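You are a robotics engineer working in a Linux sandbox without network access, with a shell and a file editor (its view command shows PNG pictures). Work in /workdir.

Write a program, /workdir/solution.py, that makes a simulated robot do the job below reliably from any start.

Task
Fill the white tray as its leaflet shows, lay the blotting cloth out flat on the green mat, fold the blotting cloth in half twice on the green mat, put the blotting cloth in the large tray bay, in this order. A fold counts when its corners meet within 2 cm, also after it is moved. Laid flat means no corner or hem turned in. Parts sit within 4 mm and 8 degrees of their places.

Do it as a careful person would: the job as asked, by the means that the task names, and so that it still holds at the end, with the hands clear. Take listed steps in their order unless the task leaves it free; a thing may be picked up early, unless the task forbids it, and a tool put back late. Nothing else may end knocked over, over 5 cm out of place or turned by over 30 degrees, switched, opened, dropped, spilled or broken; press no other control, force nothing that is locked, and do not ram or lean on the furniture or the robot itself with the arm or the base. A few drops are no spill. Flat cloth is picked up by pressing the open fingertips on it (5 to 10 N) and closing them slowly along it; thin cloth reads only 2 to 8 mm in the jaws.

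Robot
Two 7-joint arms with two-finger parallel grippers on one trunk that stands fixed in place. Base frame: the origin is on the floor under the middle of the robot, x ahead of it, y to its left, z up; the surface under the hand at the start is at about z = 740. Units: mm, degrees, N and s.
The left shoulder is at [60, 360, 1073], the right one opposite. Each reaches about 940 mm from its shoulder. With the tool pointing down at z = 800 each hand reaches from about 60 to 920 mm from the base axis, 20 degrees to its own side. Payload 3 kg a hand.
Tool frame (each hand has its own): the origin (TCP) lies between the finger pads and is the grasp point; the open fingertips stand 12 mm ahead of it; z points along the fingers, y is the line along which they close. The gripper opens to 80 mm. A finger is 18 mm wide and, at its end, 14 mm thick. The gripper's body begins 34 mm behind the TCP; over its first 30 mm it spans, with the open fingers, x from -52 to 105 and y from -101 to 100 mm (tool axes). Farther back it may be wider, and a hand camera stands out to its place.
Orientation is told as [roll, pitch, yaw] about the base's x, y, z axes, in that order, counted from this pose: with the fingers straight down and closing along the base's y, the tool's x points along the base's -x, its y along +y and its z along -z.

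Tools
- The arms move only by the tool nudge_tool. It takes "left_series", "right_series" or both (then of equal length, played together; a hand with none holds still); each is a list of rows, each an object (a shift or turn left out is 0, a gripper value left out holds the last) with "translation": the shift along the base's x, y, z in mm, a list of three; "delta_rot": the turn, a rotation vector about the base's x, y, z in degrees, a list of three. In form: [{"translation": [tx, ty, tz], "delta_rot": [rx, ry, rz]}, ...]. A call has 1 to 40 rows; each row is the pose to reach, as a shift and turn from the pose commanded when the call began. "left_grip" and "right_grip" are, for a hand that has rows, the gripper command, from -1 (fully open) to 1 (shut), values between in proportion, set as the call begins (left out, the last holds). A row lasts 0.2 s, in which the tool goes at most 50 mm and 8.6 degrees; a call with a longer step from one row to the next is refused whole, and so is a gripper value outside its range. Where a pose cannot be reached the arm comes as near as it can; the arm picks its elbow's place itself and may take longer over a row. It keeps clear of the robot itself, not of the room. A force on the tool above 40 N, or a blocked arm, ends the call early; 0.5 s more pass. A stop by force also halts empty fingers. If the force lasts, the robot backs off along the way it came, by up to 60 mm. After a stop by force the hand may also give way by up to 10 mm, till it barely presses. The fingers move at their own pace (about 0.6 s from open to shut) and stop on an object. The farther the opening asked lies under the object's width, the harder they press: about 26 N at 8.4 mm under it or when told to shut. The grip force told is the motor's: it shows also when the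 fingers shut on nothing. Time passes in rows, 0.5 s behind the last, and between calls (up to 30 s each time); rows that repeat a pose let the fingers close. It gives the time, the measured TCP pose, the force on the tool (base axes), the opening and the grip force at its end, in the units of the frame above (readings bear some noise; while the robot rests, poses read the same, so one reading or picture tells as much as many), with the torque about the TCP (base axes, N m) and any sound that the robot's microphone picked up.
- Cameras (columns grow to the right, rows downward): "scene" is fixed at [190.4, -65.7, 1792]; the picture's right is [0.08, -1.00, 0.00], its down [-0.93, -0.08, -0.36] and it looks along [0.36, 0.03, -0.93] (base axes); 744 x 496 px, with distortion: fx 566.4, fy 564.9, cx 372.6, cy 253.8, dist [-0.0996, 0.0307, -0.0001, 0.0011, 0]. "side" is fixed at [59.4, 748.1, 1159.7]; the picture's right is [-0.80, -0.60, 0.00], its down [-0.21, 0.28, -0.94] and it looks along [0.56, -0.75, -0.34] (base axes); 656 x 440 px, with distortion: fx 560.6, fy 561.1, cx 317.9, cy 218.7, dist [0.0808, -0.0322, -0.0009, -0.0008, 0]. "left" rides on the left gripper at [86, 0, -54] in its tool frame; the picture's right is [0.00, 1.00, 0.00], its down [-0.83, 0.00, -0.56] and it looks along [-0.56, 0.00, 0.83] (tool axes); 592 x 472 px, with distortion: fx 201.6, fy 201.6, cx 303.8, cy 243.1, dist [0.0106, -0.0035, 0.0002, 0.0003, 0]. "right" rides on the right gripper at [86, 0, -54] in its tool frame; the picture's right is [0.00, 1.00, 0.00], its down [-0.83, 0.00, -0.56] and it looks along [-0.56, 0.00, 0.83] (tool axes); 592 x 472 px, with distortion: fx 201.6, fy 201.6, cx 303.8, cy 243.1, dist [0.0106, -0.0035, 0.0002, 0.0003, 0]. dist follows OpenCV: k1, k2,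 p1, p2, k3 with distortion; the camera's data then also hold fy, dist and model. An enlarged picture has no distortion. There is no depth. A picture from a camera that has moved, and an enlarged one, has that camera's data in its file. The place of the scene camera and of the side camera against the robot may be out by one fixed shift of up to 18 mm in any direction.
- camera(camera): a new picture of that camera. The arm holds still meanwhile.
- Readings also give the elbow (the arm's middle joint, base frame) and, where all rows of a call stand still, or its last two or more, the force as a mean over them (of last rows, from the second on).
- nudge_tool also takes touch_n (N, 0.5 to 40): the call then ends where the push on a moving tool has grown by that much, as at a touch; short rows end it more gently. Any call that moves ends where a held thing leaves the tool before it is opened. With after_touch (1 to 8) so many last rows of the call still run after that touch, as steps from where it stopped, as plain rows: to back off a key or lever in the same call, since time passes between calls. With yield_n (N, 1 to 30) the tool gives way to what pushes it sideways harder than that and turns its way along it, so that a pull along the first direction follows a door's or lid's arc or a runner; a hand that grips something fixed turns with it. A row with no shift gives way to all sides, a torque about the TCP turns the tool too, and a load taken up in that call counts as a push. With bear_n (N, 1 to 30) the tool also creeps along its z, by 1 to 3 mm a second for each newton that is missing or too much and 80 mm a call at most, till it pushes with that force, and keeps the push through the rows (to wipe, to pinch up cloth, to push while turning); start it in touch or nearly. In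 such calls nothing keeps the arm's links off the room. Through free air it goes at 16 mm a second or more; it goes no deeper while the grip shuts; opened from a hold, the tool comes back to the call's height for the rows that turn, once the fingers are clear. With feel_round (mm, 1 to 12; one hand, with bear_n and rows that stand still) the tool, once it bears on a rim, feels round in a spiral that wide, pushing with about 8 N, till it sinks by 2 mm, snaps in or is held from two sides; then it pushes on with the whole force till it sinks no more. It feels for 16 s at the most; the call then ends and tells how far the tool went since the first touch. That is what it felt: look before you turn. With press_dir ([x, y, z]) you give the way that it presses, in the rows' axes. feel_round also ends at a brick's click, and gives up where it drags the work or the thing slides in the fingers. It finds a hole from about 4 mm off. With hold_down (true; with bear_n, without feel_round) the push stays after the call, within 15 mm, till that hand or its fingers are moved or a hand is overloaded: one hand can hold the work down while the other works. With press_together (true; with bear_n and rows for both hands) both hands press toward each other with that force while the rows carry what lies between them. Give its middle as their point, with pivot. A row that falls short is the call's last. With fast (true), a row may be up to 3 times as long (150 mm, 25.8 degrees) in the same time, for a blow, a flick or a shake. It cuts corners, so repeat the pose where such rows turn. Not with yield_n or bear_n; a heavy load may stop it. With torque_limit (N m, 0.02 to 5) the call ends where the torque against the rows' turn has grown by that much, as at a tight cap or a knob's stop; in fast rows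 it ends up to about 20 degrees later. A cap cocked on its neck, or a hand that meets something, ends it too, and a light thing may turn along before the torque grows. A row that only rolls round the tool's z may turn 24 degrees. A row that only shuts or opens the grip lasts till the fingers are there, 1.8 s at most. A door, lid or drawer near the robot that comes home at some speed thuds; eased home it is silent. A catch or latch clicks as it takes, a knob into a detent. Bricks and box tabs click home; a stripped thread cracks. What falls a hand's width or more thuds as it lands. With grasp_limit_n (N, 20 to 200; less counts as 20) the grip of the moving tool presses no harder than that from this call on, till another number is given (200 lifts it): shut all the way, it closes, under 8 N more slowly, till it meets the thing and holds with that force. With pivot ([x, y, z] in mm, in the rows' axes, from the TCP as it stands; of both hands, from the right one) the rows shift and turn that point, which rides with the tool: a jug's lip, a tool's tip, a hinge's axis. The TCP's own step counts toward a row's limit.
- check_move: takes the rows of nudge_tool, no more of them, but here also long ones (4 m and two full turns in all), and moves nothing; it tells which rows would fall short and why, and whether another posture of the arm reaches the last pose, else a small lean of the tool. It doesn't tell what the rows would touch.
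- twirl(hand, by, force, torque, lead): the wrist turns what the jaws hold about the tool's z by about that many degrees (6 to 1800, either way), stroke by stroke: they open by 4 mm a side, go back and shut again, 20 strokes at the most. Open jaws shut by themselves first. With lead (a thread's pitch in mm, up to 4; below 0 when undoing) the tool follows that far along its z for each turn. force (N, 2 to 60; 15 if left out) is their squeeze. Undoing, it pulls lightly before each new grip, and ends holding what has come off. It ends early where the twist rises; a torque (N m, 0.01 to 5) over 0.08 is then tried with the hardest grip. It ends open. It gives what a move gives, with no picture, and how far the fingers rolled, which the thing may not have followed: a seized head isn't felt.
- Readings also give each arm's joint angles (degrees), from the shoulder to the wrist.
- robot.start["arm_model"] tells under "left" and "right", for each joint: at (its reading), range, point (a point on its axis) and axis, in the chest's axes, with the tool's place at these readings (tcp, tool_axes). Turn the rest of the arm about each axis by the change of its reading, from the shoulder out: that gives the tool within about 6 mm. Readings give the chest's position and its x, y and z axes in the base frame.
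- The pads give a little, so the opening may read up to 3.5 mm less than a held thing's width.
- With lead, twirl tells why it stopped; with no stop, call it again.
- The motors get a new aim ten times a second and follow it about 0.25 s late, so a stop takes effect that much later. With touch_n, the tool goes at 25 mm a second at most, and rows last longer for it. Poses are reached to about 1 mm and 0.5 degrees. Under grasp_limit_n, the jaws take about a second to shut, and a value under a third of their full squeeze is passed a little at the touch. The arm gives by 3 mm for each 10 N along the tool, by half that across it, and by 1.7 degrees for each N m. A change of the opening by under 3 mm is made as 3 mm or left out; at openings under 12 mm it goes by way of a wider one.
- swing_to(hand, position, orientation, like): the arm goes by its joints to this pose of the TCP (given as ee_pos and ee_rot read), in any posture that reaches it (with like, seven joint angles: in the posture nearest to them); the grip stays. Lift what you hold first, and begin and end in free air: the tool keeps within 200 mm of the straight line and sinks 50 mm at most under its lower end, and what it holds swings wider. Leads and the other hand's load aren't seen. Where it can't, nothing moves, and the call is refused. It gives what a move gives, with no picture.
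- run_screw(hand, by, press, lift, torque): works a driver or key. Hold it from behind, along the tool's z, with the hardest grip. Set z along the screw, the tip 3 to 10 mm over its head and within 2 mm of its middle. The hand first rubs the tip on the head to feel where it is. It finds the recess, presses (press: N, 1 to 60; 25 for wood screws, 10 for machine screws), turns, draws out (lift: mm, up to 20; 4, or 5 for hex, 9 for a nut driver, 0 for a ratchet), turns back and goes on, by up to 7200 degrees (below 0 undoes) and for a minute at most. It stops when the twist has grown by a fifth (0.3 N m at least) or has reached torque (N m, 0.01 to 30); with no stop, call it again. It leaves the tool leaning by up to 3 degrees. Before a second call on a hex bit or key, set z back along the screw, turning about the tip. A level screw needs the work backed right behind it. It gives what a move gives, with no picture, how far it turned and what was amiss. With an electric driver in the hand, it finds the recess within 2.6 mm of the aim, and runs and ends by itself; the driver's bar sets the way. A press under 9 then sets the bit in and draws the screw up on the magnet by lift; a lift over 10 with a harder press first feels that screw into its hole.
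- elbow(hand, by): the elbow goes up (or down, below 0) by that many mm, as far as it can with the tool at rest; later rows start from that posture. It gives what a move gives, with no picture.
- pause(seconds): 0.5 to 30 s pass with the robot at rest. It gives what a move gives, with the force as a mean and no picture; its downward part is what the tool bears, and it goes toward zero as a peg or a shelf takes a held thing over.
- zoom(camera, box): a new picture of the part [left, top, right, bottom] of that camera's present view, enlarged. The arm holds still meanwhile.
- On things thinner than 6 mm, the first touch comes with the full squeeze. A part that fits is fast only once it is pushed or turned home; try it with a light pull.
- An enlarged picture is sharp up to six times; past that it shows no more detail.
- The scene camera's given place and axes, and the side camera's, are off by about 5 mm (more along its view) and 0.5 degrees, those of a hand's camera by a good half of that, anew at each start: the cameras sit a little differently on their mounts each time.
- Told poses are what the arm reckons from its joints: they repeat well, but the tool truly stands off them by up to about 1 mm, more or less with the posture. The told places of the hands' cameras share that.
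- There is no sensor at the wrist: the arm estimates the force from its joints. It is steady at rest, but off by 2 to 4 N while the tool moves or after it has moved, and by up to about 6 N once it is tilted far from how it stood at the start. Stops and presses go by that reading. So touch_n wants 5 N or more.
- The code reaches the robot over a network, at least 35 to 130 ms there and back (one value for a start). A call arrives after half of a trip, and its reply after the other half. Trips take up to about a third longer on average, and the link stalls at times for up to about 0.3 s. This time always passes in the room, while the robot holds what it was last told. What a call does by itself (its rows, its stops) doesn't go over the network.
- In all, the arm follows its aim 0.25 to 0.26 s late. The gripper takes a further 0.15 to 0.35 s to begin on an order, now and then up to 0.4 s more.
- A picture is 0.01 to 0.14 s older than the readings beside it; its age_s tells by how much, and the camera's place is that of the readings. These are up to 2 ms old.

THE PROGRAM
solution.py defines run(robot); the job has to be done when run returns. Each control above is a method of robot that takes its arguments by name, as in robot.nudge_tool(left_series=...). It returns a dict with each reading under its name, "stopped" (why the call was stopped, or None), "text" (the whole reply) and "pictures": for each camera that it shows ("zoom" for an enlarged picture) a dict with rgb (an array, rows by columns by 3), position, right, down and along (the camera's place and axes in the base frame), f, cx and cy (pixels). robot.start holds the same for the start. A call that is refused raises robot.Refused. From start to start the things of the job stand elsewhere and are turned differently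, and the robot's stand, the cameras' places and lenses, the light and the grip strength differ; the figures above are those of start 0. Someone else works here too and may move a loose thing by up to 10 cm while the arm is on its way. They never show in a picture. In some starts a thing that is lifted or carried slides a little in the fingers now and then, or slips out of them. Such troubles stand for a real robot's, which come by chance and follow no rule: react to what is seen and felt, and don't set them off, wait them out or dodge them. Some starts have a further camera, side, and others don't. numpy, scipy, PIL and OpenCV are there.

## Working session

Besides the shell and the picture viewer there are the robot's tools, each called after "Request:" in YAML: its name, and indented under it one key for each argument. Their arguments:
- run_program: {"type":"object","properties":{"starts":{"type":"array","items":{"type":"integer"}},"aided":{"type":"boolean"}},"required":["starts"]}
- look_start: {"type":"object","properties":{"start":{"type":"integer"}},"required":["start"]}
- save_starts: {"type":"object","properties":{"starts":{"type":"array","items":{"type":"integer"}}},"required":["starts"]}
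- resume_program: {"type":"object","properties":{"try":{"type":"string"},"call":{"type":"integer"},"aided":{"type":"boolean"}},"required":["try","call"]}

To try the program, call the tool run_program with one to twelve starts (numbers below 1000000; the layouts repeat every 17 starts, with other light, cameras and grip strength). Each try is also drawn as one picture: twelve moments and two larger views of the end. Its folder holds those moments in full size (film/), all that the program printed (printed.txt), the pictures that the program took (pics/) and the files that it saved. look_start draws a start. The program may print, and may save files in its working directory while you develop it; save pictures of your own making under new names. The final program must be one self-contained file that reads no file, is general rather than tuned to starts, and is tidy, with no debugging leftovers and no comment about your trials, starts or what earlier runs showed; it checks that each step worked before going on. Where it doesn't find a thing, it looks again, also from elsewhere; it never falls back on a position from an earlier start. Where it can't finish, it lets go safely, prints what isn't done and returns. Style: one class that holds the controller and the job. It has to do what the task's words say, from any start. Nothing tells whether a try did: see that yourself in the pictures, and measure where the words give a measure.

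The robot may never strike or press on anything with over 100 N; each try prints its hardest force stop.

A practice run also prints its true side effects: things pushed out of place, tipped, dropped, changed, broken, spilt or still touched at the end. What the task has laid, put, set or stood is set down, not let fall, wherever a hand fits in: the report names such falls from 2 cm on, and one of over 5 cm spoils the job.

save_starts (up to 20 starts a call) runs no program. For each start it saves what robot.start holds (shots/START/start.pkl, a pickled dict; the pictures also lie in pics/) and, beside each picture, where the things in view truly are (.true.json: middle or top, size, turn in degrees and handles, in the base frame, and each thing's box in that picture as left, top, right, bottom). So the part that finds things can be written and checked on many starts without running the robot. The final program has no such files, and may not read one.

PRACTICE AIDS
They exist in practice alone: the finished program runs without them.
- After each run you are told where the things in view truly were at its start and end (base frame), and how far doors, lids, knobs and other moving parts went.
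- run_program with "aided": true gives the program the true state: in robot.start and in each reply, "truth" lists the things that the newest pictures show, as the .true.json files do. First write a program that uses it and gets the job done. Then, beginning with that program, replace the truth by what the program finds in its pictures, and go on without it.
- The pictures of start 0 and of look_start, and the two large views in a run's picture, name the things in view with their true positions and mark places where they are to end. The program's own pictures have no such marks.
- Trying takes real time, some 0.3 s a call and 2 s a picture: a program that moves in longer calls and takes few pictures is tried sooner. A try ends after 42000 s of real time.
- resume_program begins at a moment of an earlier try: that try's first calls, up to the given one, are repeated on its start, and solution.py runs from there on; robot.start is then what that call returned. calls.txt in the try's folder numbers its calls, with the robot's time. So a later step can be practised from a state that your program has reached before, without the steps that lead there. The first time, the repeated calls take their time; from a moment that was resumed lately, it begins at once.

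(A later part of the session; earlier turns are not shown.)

Request:
run_program:
  starts: [0,1,2,3,5,7,9,10,12,13,14,15]
  aided: true

```text
start 0: the program ran to its end; ended at 302 s after 152 calls; force stops 0; side effects: none; picture: runs/074_start0/film.png
truly, at the start (base frame, mm): build-up tray middle [523.0, 42.0, 752.0], turned 110.0 degrees; welled mixing plate middle [729.0, 245.0, 747.0], turned 1.0 degrees; rinsing cup middle [709.0, 353.0, 765.0], turned -118.0 degrees; build-up brush middle [740.0, 14.0, 763.0], turned -89.0 degrees; blotting cloth middle [522.0, 296.0, 742.0], its own corners [[376.0, 333.0, 741.0], [398.0, 206.0, 741.0], [655.0, 198.0, 741.0], [606.0, 227.0, 752.0]], 59% lying open; green mat top [555.0, -255.0, 740.0], turned -90.0 degrees; large tray bay top [472.0, 24.0, 744.0], turned 110.0 degrees; premolar section middle [800.0, -103.0, 762.0], turned -90.0 degrees; premolar die middle [800.0, -144.0, 760.0], turned -90.0 degrees; wooden brush rest middle [739.0, 27.0, 752.0], turned -89.0 degrees; incisor section middle [801.0, -186.0, 763.0], turned -90.0 degrees; molar die middle [800.0, -228.0, 760.0], turned -90.0 degrees; double molar section middle [845.0, -102.0, 762.0], turned -90.0 degrees; canine die middle [845.0, -144.0, 760.0], turned -90.0 degrees; single molar section middle [845.0, -186.0, 762.0], turned -90.0 degrees
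truly, at the end (base frame, mm): build-up tray middle [522.0, 31.0, 752.0], turned 110.0 degrees; welled mixing plate middle [729.0, 245.0, 747.0], turned 1.0 degrees; rinsing cup middle [709.0, 353.0, 765.0], turned -118.0 degrees; build-up brush middle [740.0, 14.0, 763.0], turned -89.0 degrees; blotting cloth middle [524.0, -333.0, 745.0], its own corners [[456.0, -401.0, 742.0], [457.0, -397.0, 741.0], [448.0, -378.0, 744.0], [454.0, -390.0, 743.0]], 27% lying open; green mat top [555.0, -255.0, 740.0], turned -90.0 degrees; large tray bay top [472.0, 12.0, 744.0], turned 110.0 degrees; ball nut middle [635.0, -493.0, 752.0], turned -90.0 degrees; molar die middle [800.0, -228.0, 760.0], turned -90.0 degrees; joint cover middle [702.0, -493.0, 747.0], turned -90.0 degrees; incisor section middle [801.0, -186.0, 763.0], turned -90.0 degrees; premolar die middle [800.0, -144.0, 760.0], turned -90.0 degrees; numbered cast base middle [840.0, -360.0, 757.0], turned -90.0 degrees; canine section middle [845.0, -228.0, 763.0], turned -90.0 degrees; single molar section middle [845.0, -186.0, 762.0], turned -90.0 degrees; premolar section middle [800.0, -103.0, 762.0], turned -90.0 degrees
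S 1 1.0 1.006 [96,92,90,90] z 746.0
S 2 [0,4,2] [-1,-5,3] [279,136,276,137]
S 3 GAP 8 [[1,5,1],[-3,6,2],[-2,7,3]] [137,133,137,141] 755.0
a [35,6,-141],[70,3,-123],[80,2,-108],[92,-8,-94] 3.0 S again GAP 24 [[-1,-4,1],[-3,7,2],[-9,19,3]] [142,134,135,130] 762.0
   moved [ 7. -5.]
the cloth has been moved

start 1: the program ran to its end; ended at 423 s after 203 calls; force stops 0; side effects: none; picture: runs/074_start1/film.png
truly, at the start (base frame, mm): build-up tray middle [572.0, -49.0, 752.0], turned -157.0 degrees; welled mixing plate middle [748.0, 207.0, 747.0], turned -87.0 degrees; rinsing cup middle [746.0, 304.0, 765.0], turned 85.0 degrees; build-up brush middle [816.0, 158.0, 744.0], turned 83.0 degrees; blotting cloth middle [567.0, 256.0, 742.0], its own corners [[418.0, 282.0, 741.0], [450.0, 156.0, 741.0], [707.0, 168.0, 741.0], [656.0, 193.0, 752.0]], 60% lying open; green mat top [605.0, -305.0, 740.0], turned -90.0 degrees; large tray bay top [593.0, -99.0, 744.0], turned -157.0 degrees; premolar section middle [850.0, -153.0, 762.0], turned -90.0 degrees; premolar die middle [850.0, -194.0, 760.0], turned -90.0 degrees; incisor section middle [851.0, -236.0, 763.0], turned -90.0 degrees; molar die middle [850.0, -278.0, 760.0], turned -90.0 degrees; double molar section middle [895.0, -152.0, 762.0], turned -90.0 degrees; canine die middle [895.0, -194.0, 760.0], turned -90.0 degrees; single molar section middle [895.0, -236.0, 762.0], turned -90.0 degrees; wooden brush rest middle [781.0, 74.0, 752.0], turned -101.0 degrees; die rack middle [895.0, -215.0, 753.0], turned -90.0 degrees
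truly, at the end (base frame, mm): build-up tray middle [572.0, -25.0, 752.0], turned -177.0 degrees; welled mixing plate middle [748.0, 207.0, 747.0], turned -87.0 degrees; rinsing cup middle [746.0, 304.0, 765.0], turned 85.0 degrees; build-up brush middle [816.0, 158.0, 744.0], turned 83.0 degrees; blotting cloth middle [580.0, -70.0, 749.0], its own corners [[510.0, -124.0, 745.0], [513.0, -141.0, 746.0], [506.0, -107.0, 748.0], [506.0, -117.0, 745.0]], 25% lying open; green mat top [605.0, -305.0, 740.0], turned -90.0 degrees; large tray bay top [575.0, -79.0, 744.0], turned -177.0 degrees
S 1 0.98 0.999 [105,93,93,85] z 747.0
S 2 [1,4,1] [-1,-9,7] [279,135,277,134]
S 3 GAP 6 [[1,4,1],[-3,5,1],[-1,5,3]] [136,132,136,139] 756.0
b [75,-20,-118],[76,-25,-108],[80,-34,-100],[83,-37,-83] 3.0 S again GAP 25 [[-1,6,0],[-9,14,0],[-11,22,2]] [141,135,128,137] 756.0
   moved [5. 3.]
b [35,23,-136],[60,-5,-115],[70,-15,-108],[80,-20,-90] 3.8 S again GAP 50 [[-19,22,-1],[-27,35,-1],[-28,41,0]] [153,122,131,134] 760.0
   moved [12.  0.]
a [67,-5,-113],[73,-22,-88],[76,-30,-79],[80,-36,-64] 4.8 S 4 GAP 35 [[-3,17,-1],[-7,24,-1],[-7,34,2]] [135,132,135,127] 764.0

start 2: the program ran to its end; ended at 289 s after 138 calls; force stops 0; side effects: none; picture: runs/074_start2/film.png
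truly, at the start (base frame, mm): build-up tray middle [582.0, -47.0, 752.0], turned 15.0 degrees; welled mixing plate middle [757.0, 234.0, 747.0], turned -91.0 degrees; rinsing cup middle [817.0, 324.0, 765.0], turned -179.0 degrees; build-up brush middle [823.0, 192.0, 744.0], turned -97.0 degrees; blotting cloth middle [572.0, 246.0, 742.0], its own corners [[426.0, 283.0, 741.0], [448.0, 156.0, 741.0], [705.0, 148.0, 741.0], [656.0, 177.0, 752.0]], 59% lying open; green mat top [605.0, -305.0, 740.0], turned -90.0 degrees; large tray bay top [568.0, 5.0, 744.0], turned 15.0 degrees; incisor section middle [851.0, -236.0, 763.0], turned -90.0 degrees; premolar die middle [850.0, -194.0, 760.0], turned -90.0 degrees; molar die middle [850.0, -278.0, 760.0], turned -90.0 degrees; premolar section middle [850.0, -153.0, 762.0], turned -90.0 degrees; single molar section middle [895.0, -236.0, 762.0], turned -90.0 degrees; canine die middle [895.0, -194.0, 760.0], turned -90.0 degrees; canine section middle [895.0, -278.0, 763.0], turned -90.0 degrees; double molar section middle [895.0, -152.0, 762.0], turned -90.0 degrees; die rack middle [895.0, -215.0, 753.0], turned -90.0 degrees
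truly, at the end (base frame, mm): build-up tray middle [583.0, -30.0, 752.0], turned 0.0 degrees; welled mixing plate middle [757.0, 234.0, 747.0], turned -91.0 degrees; rinsing cup middle [817.0, 324.0, 765.0], turned -179.0 degrees; build-up brush middle [823.0, 192.0, 744.0], turned -97.0 degrees; blotting cloth middle [542.0, -413.0, 743.0], its own corners [[482.0, -479.0, 741.0], [483.0, -484.0, 741.0], [480.0, -478.0, 748.0], [477.0, -478.0, 743.0]], 26% lying open; green mat top [605.0, -305.0, 740.0], turned -90.0 degrees; large tray bay top [583.0, 24.0, 744.0], turned 0.0 degrees; ball nut middle [685.0, -543.0, 752.0], turned -90.0 degrees; joint cover middle [752.0, -543.0, 747.0], turned -90.0 degrees; molar die middle [850.0, -278.0, 760.0], turned -90.0 degrees; incisor section middle [851.0, -236.0, 763.0], turned -90.0 degrees; upper articulator frame middle [747.0, -610.0, 745.0], turned -90.0 degrees; numbered cast base middle [890.0, -410.0, 757.0], turned -90.0 degrees; premolar die middle [850.0, -194.0, 760.0], turned -90.0 degrees; canine section middle [895.0, -278.0, 763.0], turned -90.0 degrees; ball nut middle [685.0, -677.0, 752.0], turned -90.0 degrees
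S 1 1.0 1.014 [99,92,88,85] z 751.0
S 2 [-1,5,0] [-3,-7,2] [282,135,277,133]
S 3 GAP 10 [[-1,5,0],[-6,6,2],[-3,6,7]] [134,135,138,143] 756.0
the cloth has been moved

start 3: the program ran to its end; ended at 77 s after 34 calls; force stops 0; side effects: none; picture: runs/074_start3/film.png
truly, at the start (base frame, mm): build-up tray middle [418.0, -139.0, 752.0], turned 174.0 degrees; welled mixing plate middle [666.0, 179.0, 747.0], turned 90.0 degrees; rinsing cup middle [685.0, 291.0, 765.0], turned 95.0 degrees; build-up brush middle [669.0, 133.0, 759.0], turned 117.0 degrees; blotting cloth middle [404.0, 193.0, 743.0], its own corners [[260.0, 232.0, 741.0], [279.0, 105.0, 741.0], [535.0, 93.0, 741.0], [487.0, 123.0, 752.0]], 59% lying open; green mat top [455.0, -355.0, 740.0], turned -90.0 degrees; large tray bay top [413.0, -193.0, 744.0], turned 174.0 degrees; wooden brush rest middle [645.0, -23.0, 752.0], turned -90.0 degrees; premolar section middle [700.0, -203.0, 762.0], turned -90.0 degrees; premolar die middle [700.0, -244.0, 760.0], turned -90.0 degrees; incisor section middle [701.0, -286.0, 763.0], turned -90.0 degrees; molar die middle [700.0, -328.0, 760.0], turned -90.0 degrees; double molar section middle [745.0, -202.0, 762.0], turned -90.0 degrees; canine die middle [745.0, -244.0, 760.0], turned -90.0 degrees; single molar section middle [745.0, -286.0, 762.0], turned -90.0 degrees; build-up tray leaflet middle [865.0, 75.0, 873.0], turned -96.0 degrees
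truly, at the end (base frame, mm): build-up tray middle [366.0, -145.0, 752.0], turned 175.0 degrees; welled mixing plate middle [666.0, 179.0, 747.0], turned 90.0 degrees; rinsing cup middle [685.0, 291.0, 765.0], turned 95.0 degrees; build-up brush middle [669.0, 133.0, 759.0], turned 117.0 degrees; blotting cloth middle [404.0, 193.0, 743.0], its own corners [[260.0, 232.0, 741.0], [279.0, 105.0, 741.0], [535.0, 93.0, 741.0], [487.0, 123.0, 752.0]], 59% lying open; green mat top [455.0, -355.0, 740.0], turned -90.0 degrees; large tray bay top [362.0, -199.0, 744.0], turned 175.0 degrees; premolar section middle [700.0, -203.0, 762.0], turned -90.0 degrees; premolar die middle [700.0, -244.0, 760.0], turned -90.0 degrees; incisor section middle [701.0, -286.0, 763.0], turned -90.0 degrees; molar die middle [700.0, -328.0, 760.0], turned -90.0 degrees; double molar section middle [745.0, -202.0, 762.0], turned -90.0 degrees; wooden brush rest middle [645.0, -23.0, 752.0], turned -90.0 degrees; canine die middle [745.0, -244.0, 760.0], turned -90.0 degrees; die rack middle [745.0, -265.0, 753.0], turned -90.0 degrees; single molar section middle [745.0, -286.0, 762.0], turned -90.0 degrees
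the tray has been moved

start 5: the program ran to its end; ended at 300 s after 148 calls; force stops 0; side effects: none; picture: runs/074_start5/film.png
truly, at the start (base frame, mm): build-up tray middle [523.0, -11.0, 752.0], turned 85.0 degrees; welled mixing plate middle [746.0, 240.0, 747.0], turned -90.0 degrees; rinsing cup middle [715.0, 365.0, 765.0], turned -61.0 degrees; build-up brush middle [758.0, 158.0, 753.0], turned -81.0 degrees; blotting cloth middle [522.0, 296.0, 742.0], its own corners [[376.0, 333.0, 741.0], [398.0, 206.0, 741.0], [655.0, 198.0, 741.0], [606.0, 227.0, 752.0]], 59% lying open; green mat top [555.0, -255.0, 740.0], turned -90.0 degrees; large tray bay top [470.0, -6.0, 744.0], turned 85.0 degrees; premolar section middle [800.0, -103.0, 762.0], turned -90.0 degrees; premolar die middle [800.0, -144.0, 760.0], turned -90.0 degrees; build-up tray leaflet middle [894.0, 176.0, 873.0], turned -88.0 degrees; wooden brush rest middle [745.0, 77.0, 752.0], turned -90.0 degrees; incisor section middle [801.0, -186.0, 763.0], turned -90.0 degrees; molar die middle [800.0, -228.0, 760.0], turned -90.0 degrees; double molar section middle [845.0, -102.0, 762.0], turned -90.0 degrees; canine die middle [845.0, -144.0, 760.0], turned -90.0 degrees; single molar section middle [845.0, -186.0, 762.0], turned -90.0 degrees
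truly, at the end (base frame, mm): build-up tray middle [523.0, -11.0, 752.0], turned 85.0 degrees; welled mixing plate middle [746.0, 240.0, 747.0], turned -90.0 degrees; rinsing cup middle [715.0, 365.0, 765.0], turned -61.0 degrees; build-up brush middle [758.0, 158.0, 753.0], turned -81.0 degrees; blotting cloth middle [518.0, -337.0, 745.0], its own corners [[445.0, -400.0, 741.0], [463.0, -409.0, 741.0], [455.0, -396.0, 746.0], [457.0, -405.0, 743.0]], 26% lying open; green mat top [555.0, -255.0, 740.0], turned -90.0 degrees; large tray bay top [470.0, -6.0, 744.0], turned 85.0 degrees; ball nut middle [635.0, -493.0, 752.0], turned -90.0 degrees; molar die middle [800.0, -228.0, 760.0], turned -90.0 degrees; joint cover middle [702.0, -493.0, 747.0], turned -90.0 degrees; incisor section middle [801.0, -186.0, 763.0], turned -90.0 degrees; premolar die middle [800.0, -144.0, 760.0], turned -90.0 degrees; numbered cast base middle [840.0, -360.0, 757.0], turned -90.0 degrees; canine section middle [845.0, -228.0, 763.0], turned -90.0 degrees; single molar section middle [845.0, -186.0, 762.0], turned -90.0 degrees; premolar section middle [800.0, -103.0, 762.0], turned -90.0 degrees
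S 1 0.98 1.013 [110,92,92,88] z 750.0
S 2 [-1,5,0] [-1,-8,8] [281,134,277,134]
S 3 GAP 9 [[-1,6,0],[-1,6,1],[1,6,7]] [137,133,137,140] 755.0
e [18,4,-154],[70,-15,-132],[71,-10,-126],[78,-20,-110] 3.0 S again GAP 20 [[-18,9,0],[-6,4,2],[-8,13,5]] [128,147,130,132] 761.0
   moved [-1.  0.]
the cloth has been moved

start 7: the program ran to its end; ended at 278 s after 133 calls; force stops 0; side effects: none; picture: runs/074_start7/film.png
truly, at the start (base frame, mm): build-up tray middle [591.0, -134.0, 752.0], turned -156.0 degrees; welled mixing plate middle [820.0, 153.0, 747.0], turned 34.0 degrees; rinsing cup middle [709.0, 309.0, 765.0], turned 28.0 degrees; build-up brush middle [838.0, -40.0, 763.0], turned -116.0 degrees; blotting cloth middle [555.0, 192.0, 743.0], its own corners [[409.0, 230.0, 741.0], [431.0, 101.0, 741.0], [688.0, 95.0, 741.0], [638.0, 123.0, 753.0]], 59% lying open; green mat top [605.0, -355.0, 740.0], turned -90.0 degrees; large tray bay top [614.0, -183.0, 744.0], turned -156.0 degrees; premolar die middle [850.0, -244.0, 760.0], turned -90.0 degrees; premolar section middle [850.0, -203.0, 762.0], turned -90.0 degrees; incisor section middle [851.0, -286.0, 763.0], turned -90.0 degrees; molar die middle [850.0, -328.0, 760.0], turned -90.0 degrees; canine die middle [895.0, -244.0, 760.0], turned -90.0 degrees; double molar section middle [895.0, -202.0, 762.0], turned -90.0 degrees; single molar section middle [895.0, -286.0, 762.0], turned -90.0 degrees; die rack middle [895.0, -265.0, 753.0], turned -90.0 degrees; canine section middle [895.0, -328.0, 763.0], turned -90.0 degrees
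truly, at the end (base frame, mm): build-up tray middle [591.0, -91.0, 752.0], turned -175.0 degrees; welled mixing plate middle [820.0, 153.0, 747.0], turned 34.0 degrees; rinsing cup middle [709.0, 309.0, 765.0], turned 28.0 degrees; build-up brush middle [838.0, -40.0, 763.0], turned -116.0 degrees; blotting cloth middle [585.0, -467.0, 743.0], its own corners [[521.0, -531.0, 741.0], [521.0, -533.0, 741.0], [526.0, -530.0, 743.0], [516.0, -529.0, 743.0]], 26% lying open; green mat top [605.0, -355.0, 740.0], turned -90.0 degrees; large tray bay top [595.0, -145.0, 744.0], turned -175.0 degrees; ball nut middle [685.0, -593.0, 752.0], turned -90.0 degrees; joint cover middle [752.0, -593.0, 747.0], turned -90.0 degrees; molar die middle [850.0, -328.0, 760.0], turned -90.0 degrees; incisor section middle [851.0, -286.0, 763.0], turned -90.0 degrees; numbered cast base middle [890.0, -460.0, 757.0], turned -90.0 degrees; upper articulator frame middle [747.0, -660.0, 745.0], turned -90.0 degrees; canine section middle [895.0, -328.0, 763.0], turned -90.0 degrees; premolar die middle [850.0, -244.0, 760.0], turned -90.0 degrees; single molar section middle [895.0, -286.0, 762.0], turned -90.0 degrees
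S 1 0.98 1.02 [103,93,92,90] z 748.0
S 2 [-1,2,0] [-14,-10,3] [270,135,277,138]
S 3 GAP 10 [[0,2,0],[-5,4,2],[5,3,2]] [137,135,138,138] 759.0
the cloth has been moved

start 9: the program ran to its end; ended at 329 s after 158 calls; force stops 0; side effects: none; picture: runs/074_start9/film.png
truly, at the start (base frame, mm): build-up tray middle [577.0, -73.0, 752.0], turned -14.0 degrees; welled mixing plate middle [812.0, 237.0, 747.0], turned -107.0 degrees; rinsing cup middle [778.0, 344.0, 765.0], turned -141.0 degrees; build-up brush middle [847.0, 148.0, 744.0], turned 91.0 degrees; blotting cloth middle [562.0, 254.0, 742.0], its own corners [[421.0, 309.0, 741.0], [428.0, 179.0, 741.0], [682.0, 142.0, 741.0], [638.0, 176.0, 752.0]], 59% lying open; green mat top [605.0, -305.0, 740.0], turned -90.0 degrees; large tray bay top [591.0, -20.0, 744.0], turned -14.0 degrees; premolar section middle [850.0, -153.0, 762.0], turned -90.0 degrees; premolar die middle [850.0, -194.0, 760.0], turned -90.0 degrees; incisor section middle [851.0, -236.0, 763.0], turned -90.0 degrees; molar die middle [850.0, -278.0, 760.0], turned -90.0 degrees; wooden brush rest middle [795.0, 27.0, 752.0], turned -90.0 degrees; double molar section middle [895.0, -152.0, 762.0], turned -90.0 degrees; canine die middle [895.0, -194.0, 760.0], turned -90.0 degrees; single molar section middle [895.0, -236.0, 762.0], turned -90.0 degrees; die rack middle [895.0, -215.0, 753.0], turned -90.0 degrees
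truly, at the end (base frame, mm): build-up tray middle [577.0, -33.0, 752.0], turned 0.0 degrees; welled mixing plate middle [812.0, 237.0, 747.0], turned -107.0 degrees; rinsing cup middle [778.0, 344.0, 765.0], turned -141.0 degrees; build-up brush middle [847.0, 148.0, 744.0], turned 91.0 degrees; blotting cloth middle [570.0, -400.0, 745.0], its own corners [[493.0, -455.0, 741.0], [507.0, -470.0, 745.0], [499.0, -446.0, 743.0], [500.0, -452.0, 743.0]], 26% lying open; green mat top [605.0, -305.0, 740.0], turned -90.0 degrees; large tray bay top [577.0, 21.0, 744.0], turned 0.0 degrees; ball nut middle [685.0, -543.0, 752.0], turned -90.0 degrees; joint cover middle [752.0, -543.0, 747.0], turned -90.0 degrees; molar die middle [850.0, -278.0, 760.0], turned -90.0 degrees; incisor section middle [851.0, -236.0, 763.0], turned -90.0 degrees; numbered cast base middle [890.0, -410.0, 757.0], turned -90.0 degrees; premolar die middle [850.0, -194.0, 760.0], turned -90.0 degrees; canine section middle [895.0, -278.0, 763.0], turned -90.0 degrees; upper articulator frame middle [747.0, -610.0, 745.0], turned -90.0 degrees; single molar section middle [895.0, -236.0, 762.0], turned -90.0 degrees
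S 1 0.98 1.01 [101,92,90,87] z 746.0
S 2 [-1,4,0] [-4,-7,3] [280,134,277,130]
S 3 GAP 7 [[-1,5,0],[-4,6,1],[-1,6,2]] [138,130,136,139] 758.0
b [11,17,-148],[63,-5,-127],[68,-5,-119],[74,-9,-111] 3.4 S again GAP 25 [[-14,15,-4],[-7,18,-2],[-8,24,-2]] [139,126,141,139] 764.0
   moved [ 6. -6.]
the cloth has been moved

start 10: the program ran to its end; ended at 268 s after 128 calls; force stops 0; side effects: none; picture: runs/074_start10/film.png
truly, at the start (base frame, mm): build-up tray middle [529.0, -44.0, 752.0], turned 89.0 degrees; welled mixing plate middle [750.0, 101.0, 747.0], turned -105.0 degrees; rinsing cup middle [703.0, 217.0, 765.0], turned 73.0 degrees; build-up brush middle [779.0, 215.0, 744.0], turned 101.0 degrees; blotting cloth middle [522.0, 196.0, 742.0], its own corners [[376.0, 233.0, 741.0], [398.0, 106.0, 741.0], [655.0, 98.0, 741.0], [606.0, 127.0, 752.0]], 59% lying open; green mat top [555.0, -355.0, 740.0], turned -90.0 degrees; large tray bay top [475.0, -43.0, 744.0], turned 89.0 degrees; premolar section middle [800.0, -203.0, 762.0], turned -90.0 degrees; premolar die middle [800.0, -244.0, 760.0], turned -90.0 degrees; wooden brush rest middle [745.0, -23.0, 752.0], turned -90.0 degrees; incisor section middle [801.0, -286.0, 763.0], turned -90.0 degrees; molar die middle [800.0, -328.0, 760.0], turned -90.0 degrees
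truly, at the end (base frame, mm): build-up tray middle [516.0, -62.0, 752.0], turned 89.0 degrees; welled mixing plate middle [750.0, 101.0, 747.0], turned -105.0 degrees; rinsing cup middle [703.0, 217.0, 765.0], turned 73.0 degrees; build-up brush middle [779.0, 215.0, 744.0], turned 101.0 degrees; blotting cloth middle [489.0, -390.0, 743.0], its own corners [[429.0, -455.0, 741.0], [430.0, -461.0, 741.0], [427.0, -455.0, 743.0], [425.0, -456.0, 742.0]], 27% lying open; green mat top [555.0, -355.0, 740.0], turned -90.0 degrees; large tray bay top [462.0, -61.0, 744.0], turned 89.0 degrees; molar die middle [800.0, -328.0, 760.0], turned -90.0 degrees; ball nut middle [635.0, -593.0, 752.0], turned -90.0 degrees; incisor section middle [801.0, -286.0, 763.0], turned -90.0 degrees; premolar die middle [800.0, -244.0, 760.0], turned -90.0 degrees; joint cover middle [702.0, -593.0, 747.0], turned -90.0 degrees; premolar section middle [800.0, -203.0, 762.0], turned -90.0 degrees; canine section middle [845.0, -328.0, 763.0], turned -90.0 degrees; single molar section middle [845.0, -286.0, 762.0], turned -90.0 degrees; die rack middle [845.0, -265.0, 753.0], turned -90.0 degrees
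S 1 0.98 1.009 [104,92,88,98] z 747.0
S 2 [-1,4,1] [0,-5,8] [280,135,278,135]
S 3 GAP 7 [[-1,6,0],[-5,5,1],[-3,6,2]] [135,136,138,143] 755.0
the cloth has been moved

start 12: the program ran to its end; ended at 264 s after 125 calls; force stops 0; side effects: none; picture: runs/074_start12/film.png
truly, at the start (base frame, mm): build-up tray middle [508.0, 62.0, 752.0], turned 163.0 degrees; welled mixing plate middle [711.0, 270.0, 747.0], turned 176.0 degrees; rinsing cup middle [763.0, 403.0, 765.0], turned -57.0 degrees; build-up brush middle [771.0, 117.0, 763.0], turned -108.0 degrees; blotting cloth middle [500.0, 361.0, 743.0], its own corners [[359.0, 408.0, 741.0], [371.0, 277.0, 741.0], [625.0, 253.0, 741.0], [578.0, 286.0, 752.0]], 60% lying open; green mat top [555.0, -205.0, 740.0], turned -90.0 degrees; large tray bay top [492.0, 10.0, 744.0], turned 163.0 degrees; incisor section middle [801.0, -136.0, 763.0], turned -90.0 degrees; premolar die middle [800.0, -94.0, 760.0], turned -90.0 degrees; molar die middle [800.0, -178.0, 760.0], turned -90.0 degrees; premolar section middle [800.0, -53.0, 762.0], turned -90.0 degrees; single molar section middle [845.0, -136.0, 762.0], turned -90.0 degrees; canine die middle [845.0, -94.0, 760.0], turned -90.0 degrees; canine section middle [845.0, -178.0, 763.0], turned -90.0 degrees; double molar section middle [845.0, -52.0, 762.0], turned -90.0 degrees; die rack middle [845.0, -115.0, 753.0], turned -90.0 degrees
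truly, at the end (base frame, mm): build-up tray middle [509.0, 80.0, 752.0], turned 173.0 degrees; welled mixing plate middle [711.0, 270.0, 747.0], turned 176.0 degrees; rinsing cup middle [763.0, 403.0, 765.0], turned -57.0 degrees; build-up brush middle [771.0, 117.0, 763.0], turned -108.0 degrees; blotting cloth middle [494.0, -304.0, 743.0], its own corners [[434.0, -370.0, 742.0], [433.0, -370.0, 741.0], [432.0, -368.0, 745.0], [430.0, -369.0, 743.0]], 27% lying open; green mat top [555.0, -205.0, 740.0], turned -90.0 degrees; large tray bay top [502.0, 27.0, 744.0], turned 173.0 degrees; ball nut middle [635.0, -443.0, 752.0], turned -90.0 degrees; joint cover middle [702.0, -443.0, 747.0], turned -90.0 degrees; molar die middle [800.0, -178.0, 760.0], turned -90.0 degrees; incisor section middle [801.0, -136.0, 763.0], turned -90.0 degrees; premolar die middle [800.0, -94.0, 760.0], turned -90.0 degrees; numbered cast base middle [840.0, -310.0, 757.0], turned -90.0 degrees; canine section middle [845.0, -178.0, 763.0], turned -90.0 degrees; upper articulator frame middle [697.0, -510.0, 745.0], turned -90.0 degrees; single molar section middle [845.0, -136.0, 762.0], turned -90.0 degrees
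S 1 0.98 1.007 [101,93,93,90] z 748.0
S 2 [2,-1,2] [-1,-6,8] [275,136,279,134]
S 3 GAP 5 [[1,0,1],[-3,1,2],[-1,2,4]] [135,135,139,141] 755.0
the cloth has been moved

start 13: the program ran to its end; ended at 311 s after 153 calls; force stops 0; side effects: none; picture: runs/074_start13/film.png
truly, at the start (base frame, mm): build-up tray middle [472.0, 48.0, 752.0], turned 28.0 degrees; welled mixing plate middle [705.0, 303.0, 747.0], turned -78.0 degrees; rinsing cup middle [669.0, 415.0, 765.0], turned -75.0 degrees; build-up brush middle [733.0, 176.0, 744.0], turned 84.0 degrees; blotting cloth middle [481.0, 355.0, 742.0], its own corners [[337.0, 399.0, 741.0], [354.0, 270.0, 741.0], [610.0, 251.0, 741.0], [562.0, 282.0, 752.0]], 60% lying open; green mat top [505.0, -205.0, 740.0], turned -90.0 degrees; large tray bay top [447.0, 95.0, 744.0], turned 28.0 degrees; wooden brush rest middle [695.0, 127.0, 752.0], turned -90.0 degrees; build-up tray leaflet middle [870.0, 233.0, 873.0], turned -91.0 degrees
truly, at the end (base frame, mm): build-up tray middle [473.0, 71.0, 752.0], turned 9.0 degrees; welled mixing plate middle [705.0, 303.0, 747.0], turned -78.0 degrees; rinsing cup middle [669.0, 415.0, 765.0], turned -75.0 degrees; build-up brush middle [733.0, 176.0, 744.0], turned 84.0 degrees; blotting cloth middle [512.0, -295.0, 748.0], its own corners [[447.0, -340.0, 741.0], [455.0, -352.0, 742.0], [450.0, -360.0, 750.0], [454.0, -361.0, 741.0]], 26% lying open; green mat top [505.0, -205.0, 740.0], turned -90.0 degrees; large tray bay top [464.0, 125.0, 744.0], turned 9.0 degrees; ball nut middle [585.0, -443.0, 752.0], turned -90.0 degrees; molar die middle [750.0, -178.0, 760.0], turned -90.0 degrees; joint cover middle [652.0, -443.0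, 747.0], turned -90.0 degrees; incisor section middle [751.0, -136.0, 763.0], turned -90.0 degrees; numbered cast base middle [790.0, -310.0, 757.0], turned -90.0 degrees; canine section middle [795.0, -178.0, 763.0], turned -90.0 degrees; premolar die middle [750.0, -94.0, 760.0], turned -90.0 degrees; single molar section middle [795.0, -136.0, 762.0], turned -90.0 degrees; die rack middle [795.0, -115.0, 753.0], turned -90.0 degrees
S 1 0.99 1.005 [99,92,88,90] z 747.0
S 2 [2,3,2] [-3,-8,8] [279,135,277,131]
S 3 GAP 7 [[2,4,1],[-3,6,1],[0,6,3]] [138,131,138,141] 755.0
e [16,24,-147],[48,10,-133],[46,12,-127],[55,11,-119] 3.6 S again GAP 22 [[-8,12,-1],[-1,-9,-1],[-5,-8,8]] [125,136,132,137] 761.0
   moved [ 4. -1.]
the cloth has been moved

start 14: the program ran to its end; ended at 393 s after 190 calls; force stops 0; side effects: none; picture: runs/074_start14/film.png
truly, at the start (base frame, mm): build-up tray middle [515.0, -18.0, 752.0], turned -90.0 degrees; welled mixing plate middle [719.0, 164.0, 747.0], turned -109.0 degrees; rinsing cup middle [754.0, 265.0, 765.0], turned 149.0 degrees; build-up brush middle [743.0, -4.0, 763.0], turned -84.0 degrees; blotting cloth middle [537.0, 209.0, 743.0], its own corners [[391.0, 241.0, 741.0], [417.0, 114.0, 741.0], [672.0, 116.0, 741.0], [624.0, 144.0, 752.0]], 60% lying open; green mat top [555.0, -355.0, 740.0], turned -90.0 degrees; large tray bay top [569.0, -18.0, 744.0], turned -90.0 degrees; premolar die middle [800.0, -244.0, 760.0], turned -90.0 degrees; incisor section middle [801.0, -286.0, 763.0], turned -90.0 degrees; premolar section middle [800.0, -203.0, 762.0], turned -90.0 degrees; molar die middle [800.0, -328.0, 760.0], turned -90.0 degrees; single molar section middle [845.0,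 -286.0, 762.0], turned -90.0 degrees; canine die middle [845.0, -244.0, 760.0], turned -90.0 degrees; double molar section middle [845.0, -202.0, 762.0], turned -90.0 degrees; canine section middle [845.0, -328.0, 763.0], turned -90.0 degrees; die rack middle [845.0, -265.0, 753.0], turned -90.0 degrees
truly, at the end (base frame, mm): build-up tray middle [515.0, -18.0, 752.0], turned -90.0 degrees; welled mixing plate middle [719.0, 164.0, 747.0], turned -109.0 degrees; rinsing cup middle [754.0, 265.0, 765.0], turned 149.0 degrees; build-up brush middle [743.0, -4.0, 763.0], turned -84.0 degrees; blotting cloth middle [577.0, -15.0, 750.0], its own corners [[505.0, -77.0, 745.0], [526.0, -95.0, 747.0], [503.0, -64.0, 745.0], [518.0, -81.0, 745.0]], 26% lying open; green mat top [555.0, -355.0, 740.0], turned -90.0 degrees; large tray bay top [569.0, -18.0, 744.0], turned -90.0 degrees
S 1 0.98 1.003 [107,93,92,93] z 748.0
S 2 [3,3,1] [-3,-8,4] [277,138,277,133]
S 3 GAP 7 [[2,2,1],[-5,4,1],[-2,4,3]] [134,136,137,142] 755.0
a [63,10,-128],[74,-10,-110],[77,-12,-106],[82,-16,-95] 3.8 S again GAP 26 [[-11,18,-2],[-10,16,-1],[-14,22,2]] [145,127,137,137] 762.0
   moved [ 8. -4.]
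c [61,8,-120],[70,-21,-103],[70,-21,-97],[78,-35,-86] 4.1 S again GAP 41 [[-15,22,-2],[-12,23,-1],[-22,35,-2]] [152,121,130,135] 765.0
   moved [5. 2.]
e [21,32,-138],[65,-2,-117],[65,7,-109],[81,-14,-89] 3.8 S 4 GAP 39 [[-21,18,-2],[-8,14,-2],[-23,31,-2]] [133,140,126,137] 774.0

start 15: the program ran to its end; ended at 257 s after 127 calls; force stops 0; side effects: none; picture: runs/074_start15/film.png
truly, at the start (base frame, mm): build-up tray middle [574.0, -115.0, 752.0], turned 2.0 degrees; welled mixing plate middle [762.0, 104.0, 753.0], turned 171.0 degrees; rinsing cup middle [727.0, 219.0, 765.0], turned -79.0 degrees; build-up brush middle [784.0, 53.0, 745.0], turned 76.0 degrees; blotting cloth middle [504.0, 161.0, 743.0], its own corners [[359.0, 203.0, 741.0], [377.0, 74.0, 741.0], [633.0, 59.0, 741.0], [585.0, 90.0, 753.0]], 60% lying open; green mat top [555.0, -405.0, 740.0], turned -90.0 degrees; large tray bay top [572.0, -61.0, 744.0], turned 2.0 degrees; premolar die middle [800.0, -294.0, 760.0], turned -90.0 degrees; incisor section middle [801.0, -336.0, 763.0], turned -90.0 degrees; premolar section middle [800.0, -252.0, 762.0], turned -90.0 degrees; molar die middle [800.0, -378.0, 760.0], turned -90.0 degrees; single molar section middle [845.0, -336.0, 762.0], turned -90.0 degrees; canine die middle [845.0, -294.0, 760.0], turned -90.0 degrees; double molar section middle [845.0, -252.0, 762.0], turned -90.0 degrees; canine section middle [845.0, -378.0, 763.0], turned -90.0 degrees; wooden brush rest middle [739.0, -85.0, 752.0], turned -95.0 degrees
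truly, at the end (base frame, mm): build-up tray middle [574.0, -115.0, 752.0], turned 2.0 degrees; welled mixing plate middle [762.0, 104.0, 753.0], turned 171.0 degrees; rinsing cup middle [727.0, 219.0, 765.0], turned -79.0 degrees; build-up brush middle [784.0, 53.0, 745.0], turned 76.0 degrees; blotting cloth middle [494.0, -502.0, 743.0], its own corners [[433.0, -569.0, 741.0], [434.0, -573.0, 741.0], [434.0, -569.0, 743.0], [430.0, -567.0, 742.0]], 26% lying open; green mat top [555.0, -405.0, 740.0], turned -90.0 degrees; large tray bay top [572.0, -61.0, 744.0], turned 2.0 degrees; ball nut middle [635.0, -643.0, 752.0], turned -90.0 degrees; joint cover middle [702.0, -643.0, 747.0], turned -90.0 degrees; molar die middle [800.0, -378.0, 760.0], turned -90.0 degrees; incisor section middle [801.0, -336.0, 763.0], turned -90.0 degrees; numbered cast base middle [840.0, -510.0, 757.0], turned -90.0 degrees; premolar die middle [800.0, -294.0, 760.0], turned -90.0 degrees; upper articulator frame middle [698.0, -710.0, 745.0], turned -90.0 degrees; canine section middle [845.0, -378.0, 763.0], turned -90.0 degrees; single molar section middle [845.0, -336.0, 762.0], turned -90.0 degrees
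S 1 0.99 1.012 [103,93,92,88] z 745.0
S 2 [-1,4,1] [-3,-9,6] [281,134,276,132]
S 3 GAP 7 [[-1,4,0],[-4,6,1],[0,4,2]] [137,131,138,141] 755.0
the cloth has been moved
```

```bash
cd /workdir
cat dev/t_s3.py; cat dev/mkt.sh; cat dev/emb.py; ls runs | grep -E "^06[89]|^07[01]"; cut -c1-100 dev/t_emb.py
```

```text
    def sub(self,tag,hand='right'):
        r=self.robot.camera(camera=hand); t={t['name']:t for t in r.get('truth',[])}.get('blotting cloth') or self.tr().get('blotting cloth')
        if t is None: return
        C=np.array(t['own_corners'],float)[self.order]
        I=lambda a:str(np.round(a).astype(int).tolist()).replace(' ','')
        p,r=self.pose(hand); D=np.linalg.norm(C[:,None]-C,axis=2).max()
        L=(C-carry((p,r),[0,0,TIP]))@r*[1,1,-1]
        print(tag,round(D),I(L)[1:-1]+' z%.1f w%.1f'%(lowest((p,r),0)[0]-BENCH,self.width(hand)) if tag not in('dn','op') else '',end=' | ')
    def take_corner(self, hand):
        near_left, corner, far_right, opposite = self.corners(self.cloth)
        inward = unit(opposite - corner); yaw=heading(inward)
        view=self.reach_cloth({hand: self.tips(hand, corner + inward * CORNER_DEPTH, yaw, 80, inward[:2] * CORNER_PITCH)}, 80)[hand]
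        a,b=toward(yaw-45),toward(yaw+45)
        corner=corner-a*edge_shift(view,corner+b*16,-a)-b*edge_shift(view,corner+a*16,-b)
        spot=corner+inward*CORNER_DEPTH; grasp=self.tips(hand, spot, yaw, 80, inward[:2] * CORNER_PITCH)
        self.press({hand: grasp}, self.D); point,rot=self.aim[hand]
        for opening in self.STEPS:
            self.move({hand:(point+inward*self.ADV*max(0,1-opening/70),rot)},3,opening=opening)
            if self.LOG: self.sub(opening)
        self.shut_on_cloth([hand]); self.sub('sh'); spot=spot+inward*self.ADV
        self.carry_cloth([{hand: self.tips(hand, spot + inward * 80 * k * k + UP * (4 + (PACKET_HANG + 75) * k), yaw,
                                           0, inward[:2] * CORNER_PITCH)} for k in ease(np.arange(1, 17) / 16)])
        self.sub('up')
        return yaw
    def run(self):
        import traceback
        global CORNER_DEPTH,CORNER_PITCH
        CORNER_DEPTH,CORNER_PITCH=self.DEPTH,self.P
        try:
            self.restore(); self.order=[1,0,3,2]; self.stage=3; self.mode='A'; self.see_cloth(self.cloth_place())
            c=self.corners(self.cloth); mid=np.mean(c,axis=0)+[25,15,0]; yaw=self.take_corner('right')
            touch,end=mid+toward(yaw)*100,mid-toward(yaw)*(95-CORNER_DEPTH)
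            over=self.tips('right',at_height(touch,BENCH+PACKET_HANG+79),yaw,0,toward(yaw)[:2]*CORNER_PITCH)
            self.carry_cloth([{'right':p} for p in self.between('right',self.aim['right'],over,ease(np.arange(1,11)/10))])
            self.lay_packet('right',yaw,touch,end); self.see_cloth(self.cloth_place()); self.rep('again')
        except Exception as e:
            print(traceback.format_exc()[-400:] if not isinstance(e,Unfinished) else e)
#!/bin/bash
# mkt.sh file 'A=1;B=2' [more files]: build with class attributes set
cd /workdir; f=$1; echo "    $2" > dev/t_tmp.py; shift; shift; bash dev/mk.sh dev/t_tmp.py "$@" $f
import sys,pickle,base64,zlib
S=[]
for run in sys.argv[1:]:
    d=pickle.load(open(f'/workdir/runs/{run}/job.pkl','rb')); d['key']=list(d.pop('overview')['position']); S.append(d)
open('/workdir/dev/t_emb.py','w').write(f'''    def restore(self):
        import pickle,base64,zlib
        S=pickle.loads(zlib.decompress(base64.b64decode({base64.b64encode(zlib.compress(pickle.dumps(S)))!r})))
        self.overview=self.robot.camera(camera='scene')['pictures']['scene']
        self.__dict__.update(min(S,key=lambda d:norm(np.subtract(d['key'],self.overview['position']))))
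''')
068_start12
069_start12
070_start9
071_start2
    def restore(self):
        import pickle,base64,zlib
        S=pickle.loads(zlib.decompress(base64.b64decode(b'eJy1mHlYU8caxkEIIoiACwJVEasWRBGsVuFCZhCUxV
        self.overview=self.robot.camera(camera='scene')['pictures']['scene']
        self.__dict__.update(min(S,key=lambda d:norm(np.subtract(d['key'],self.overview['position'])
```

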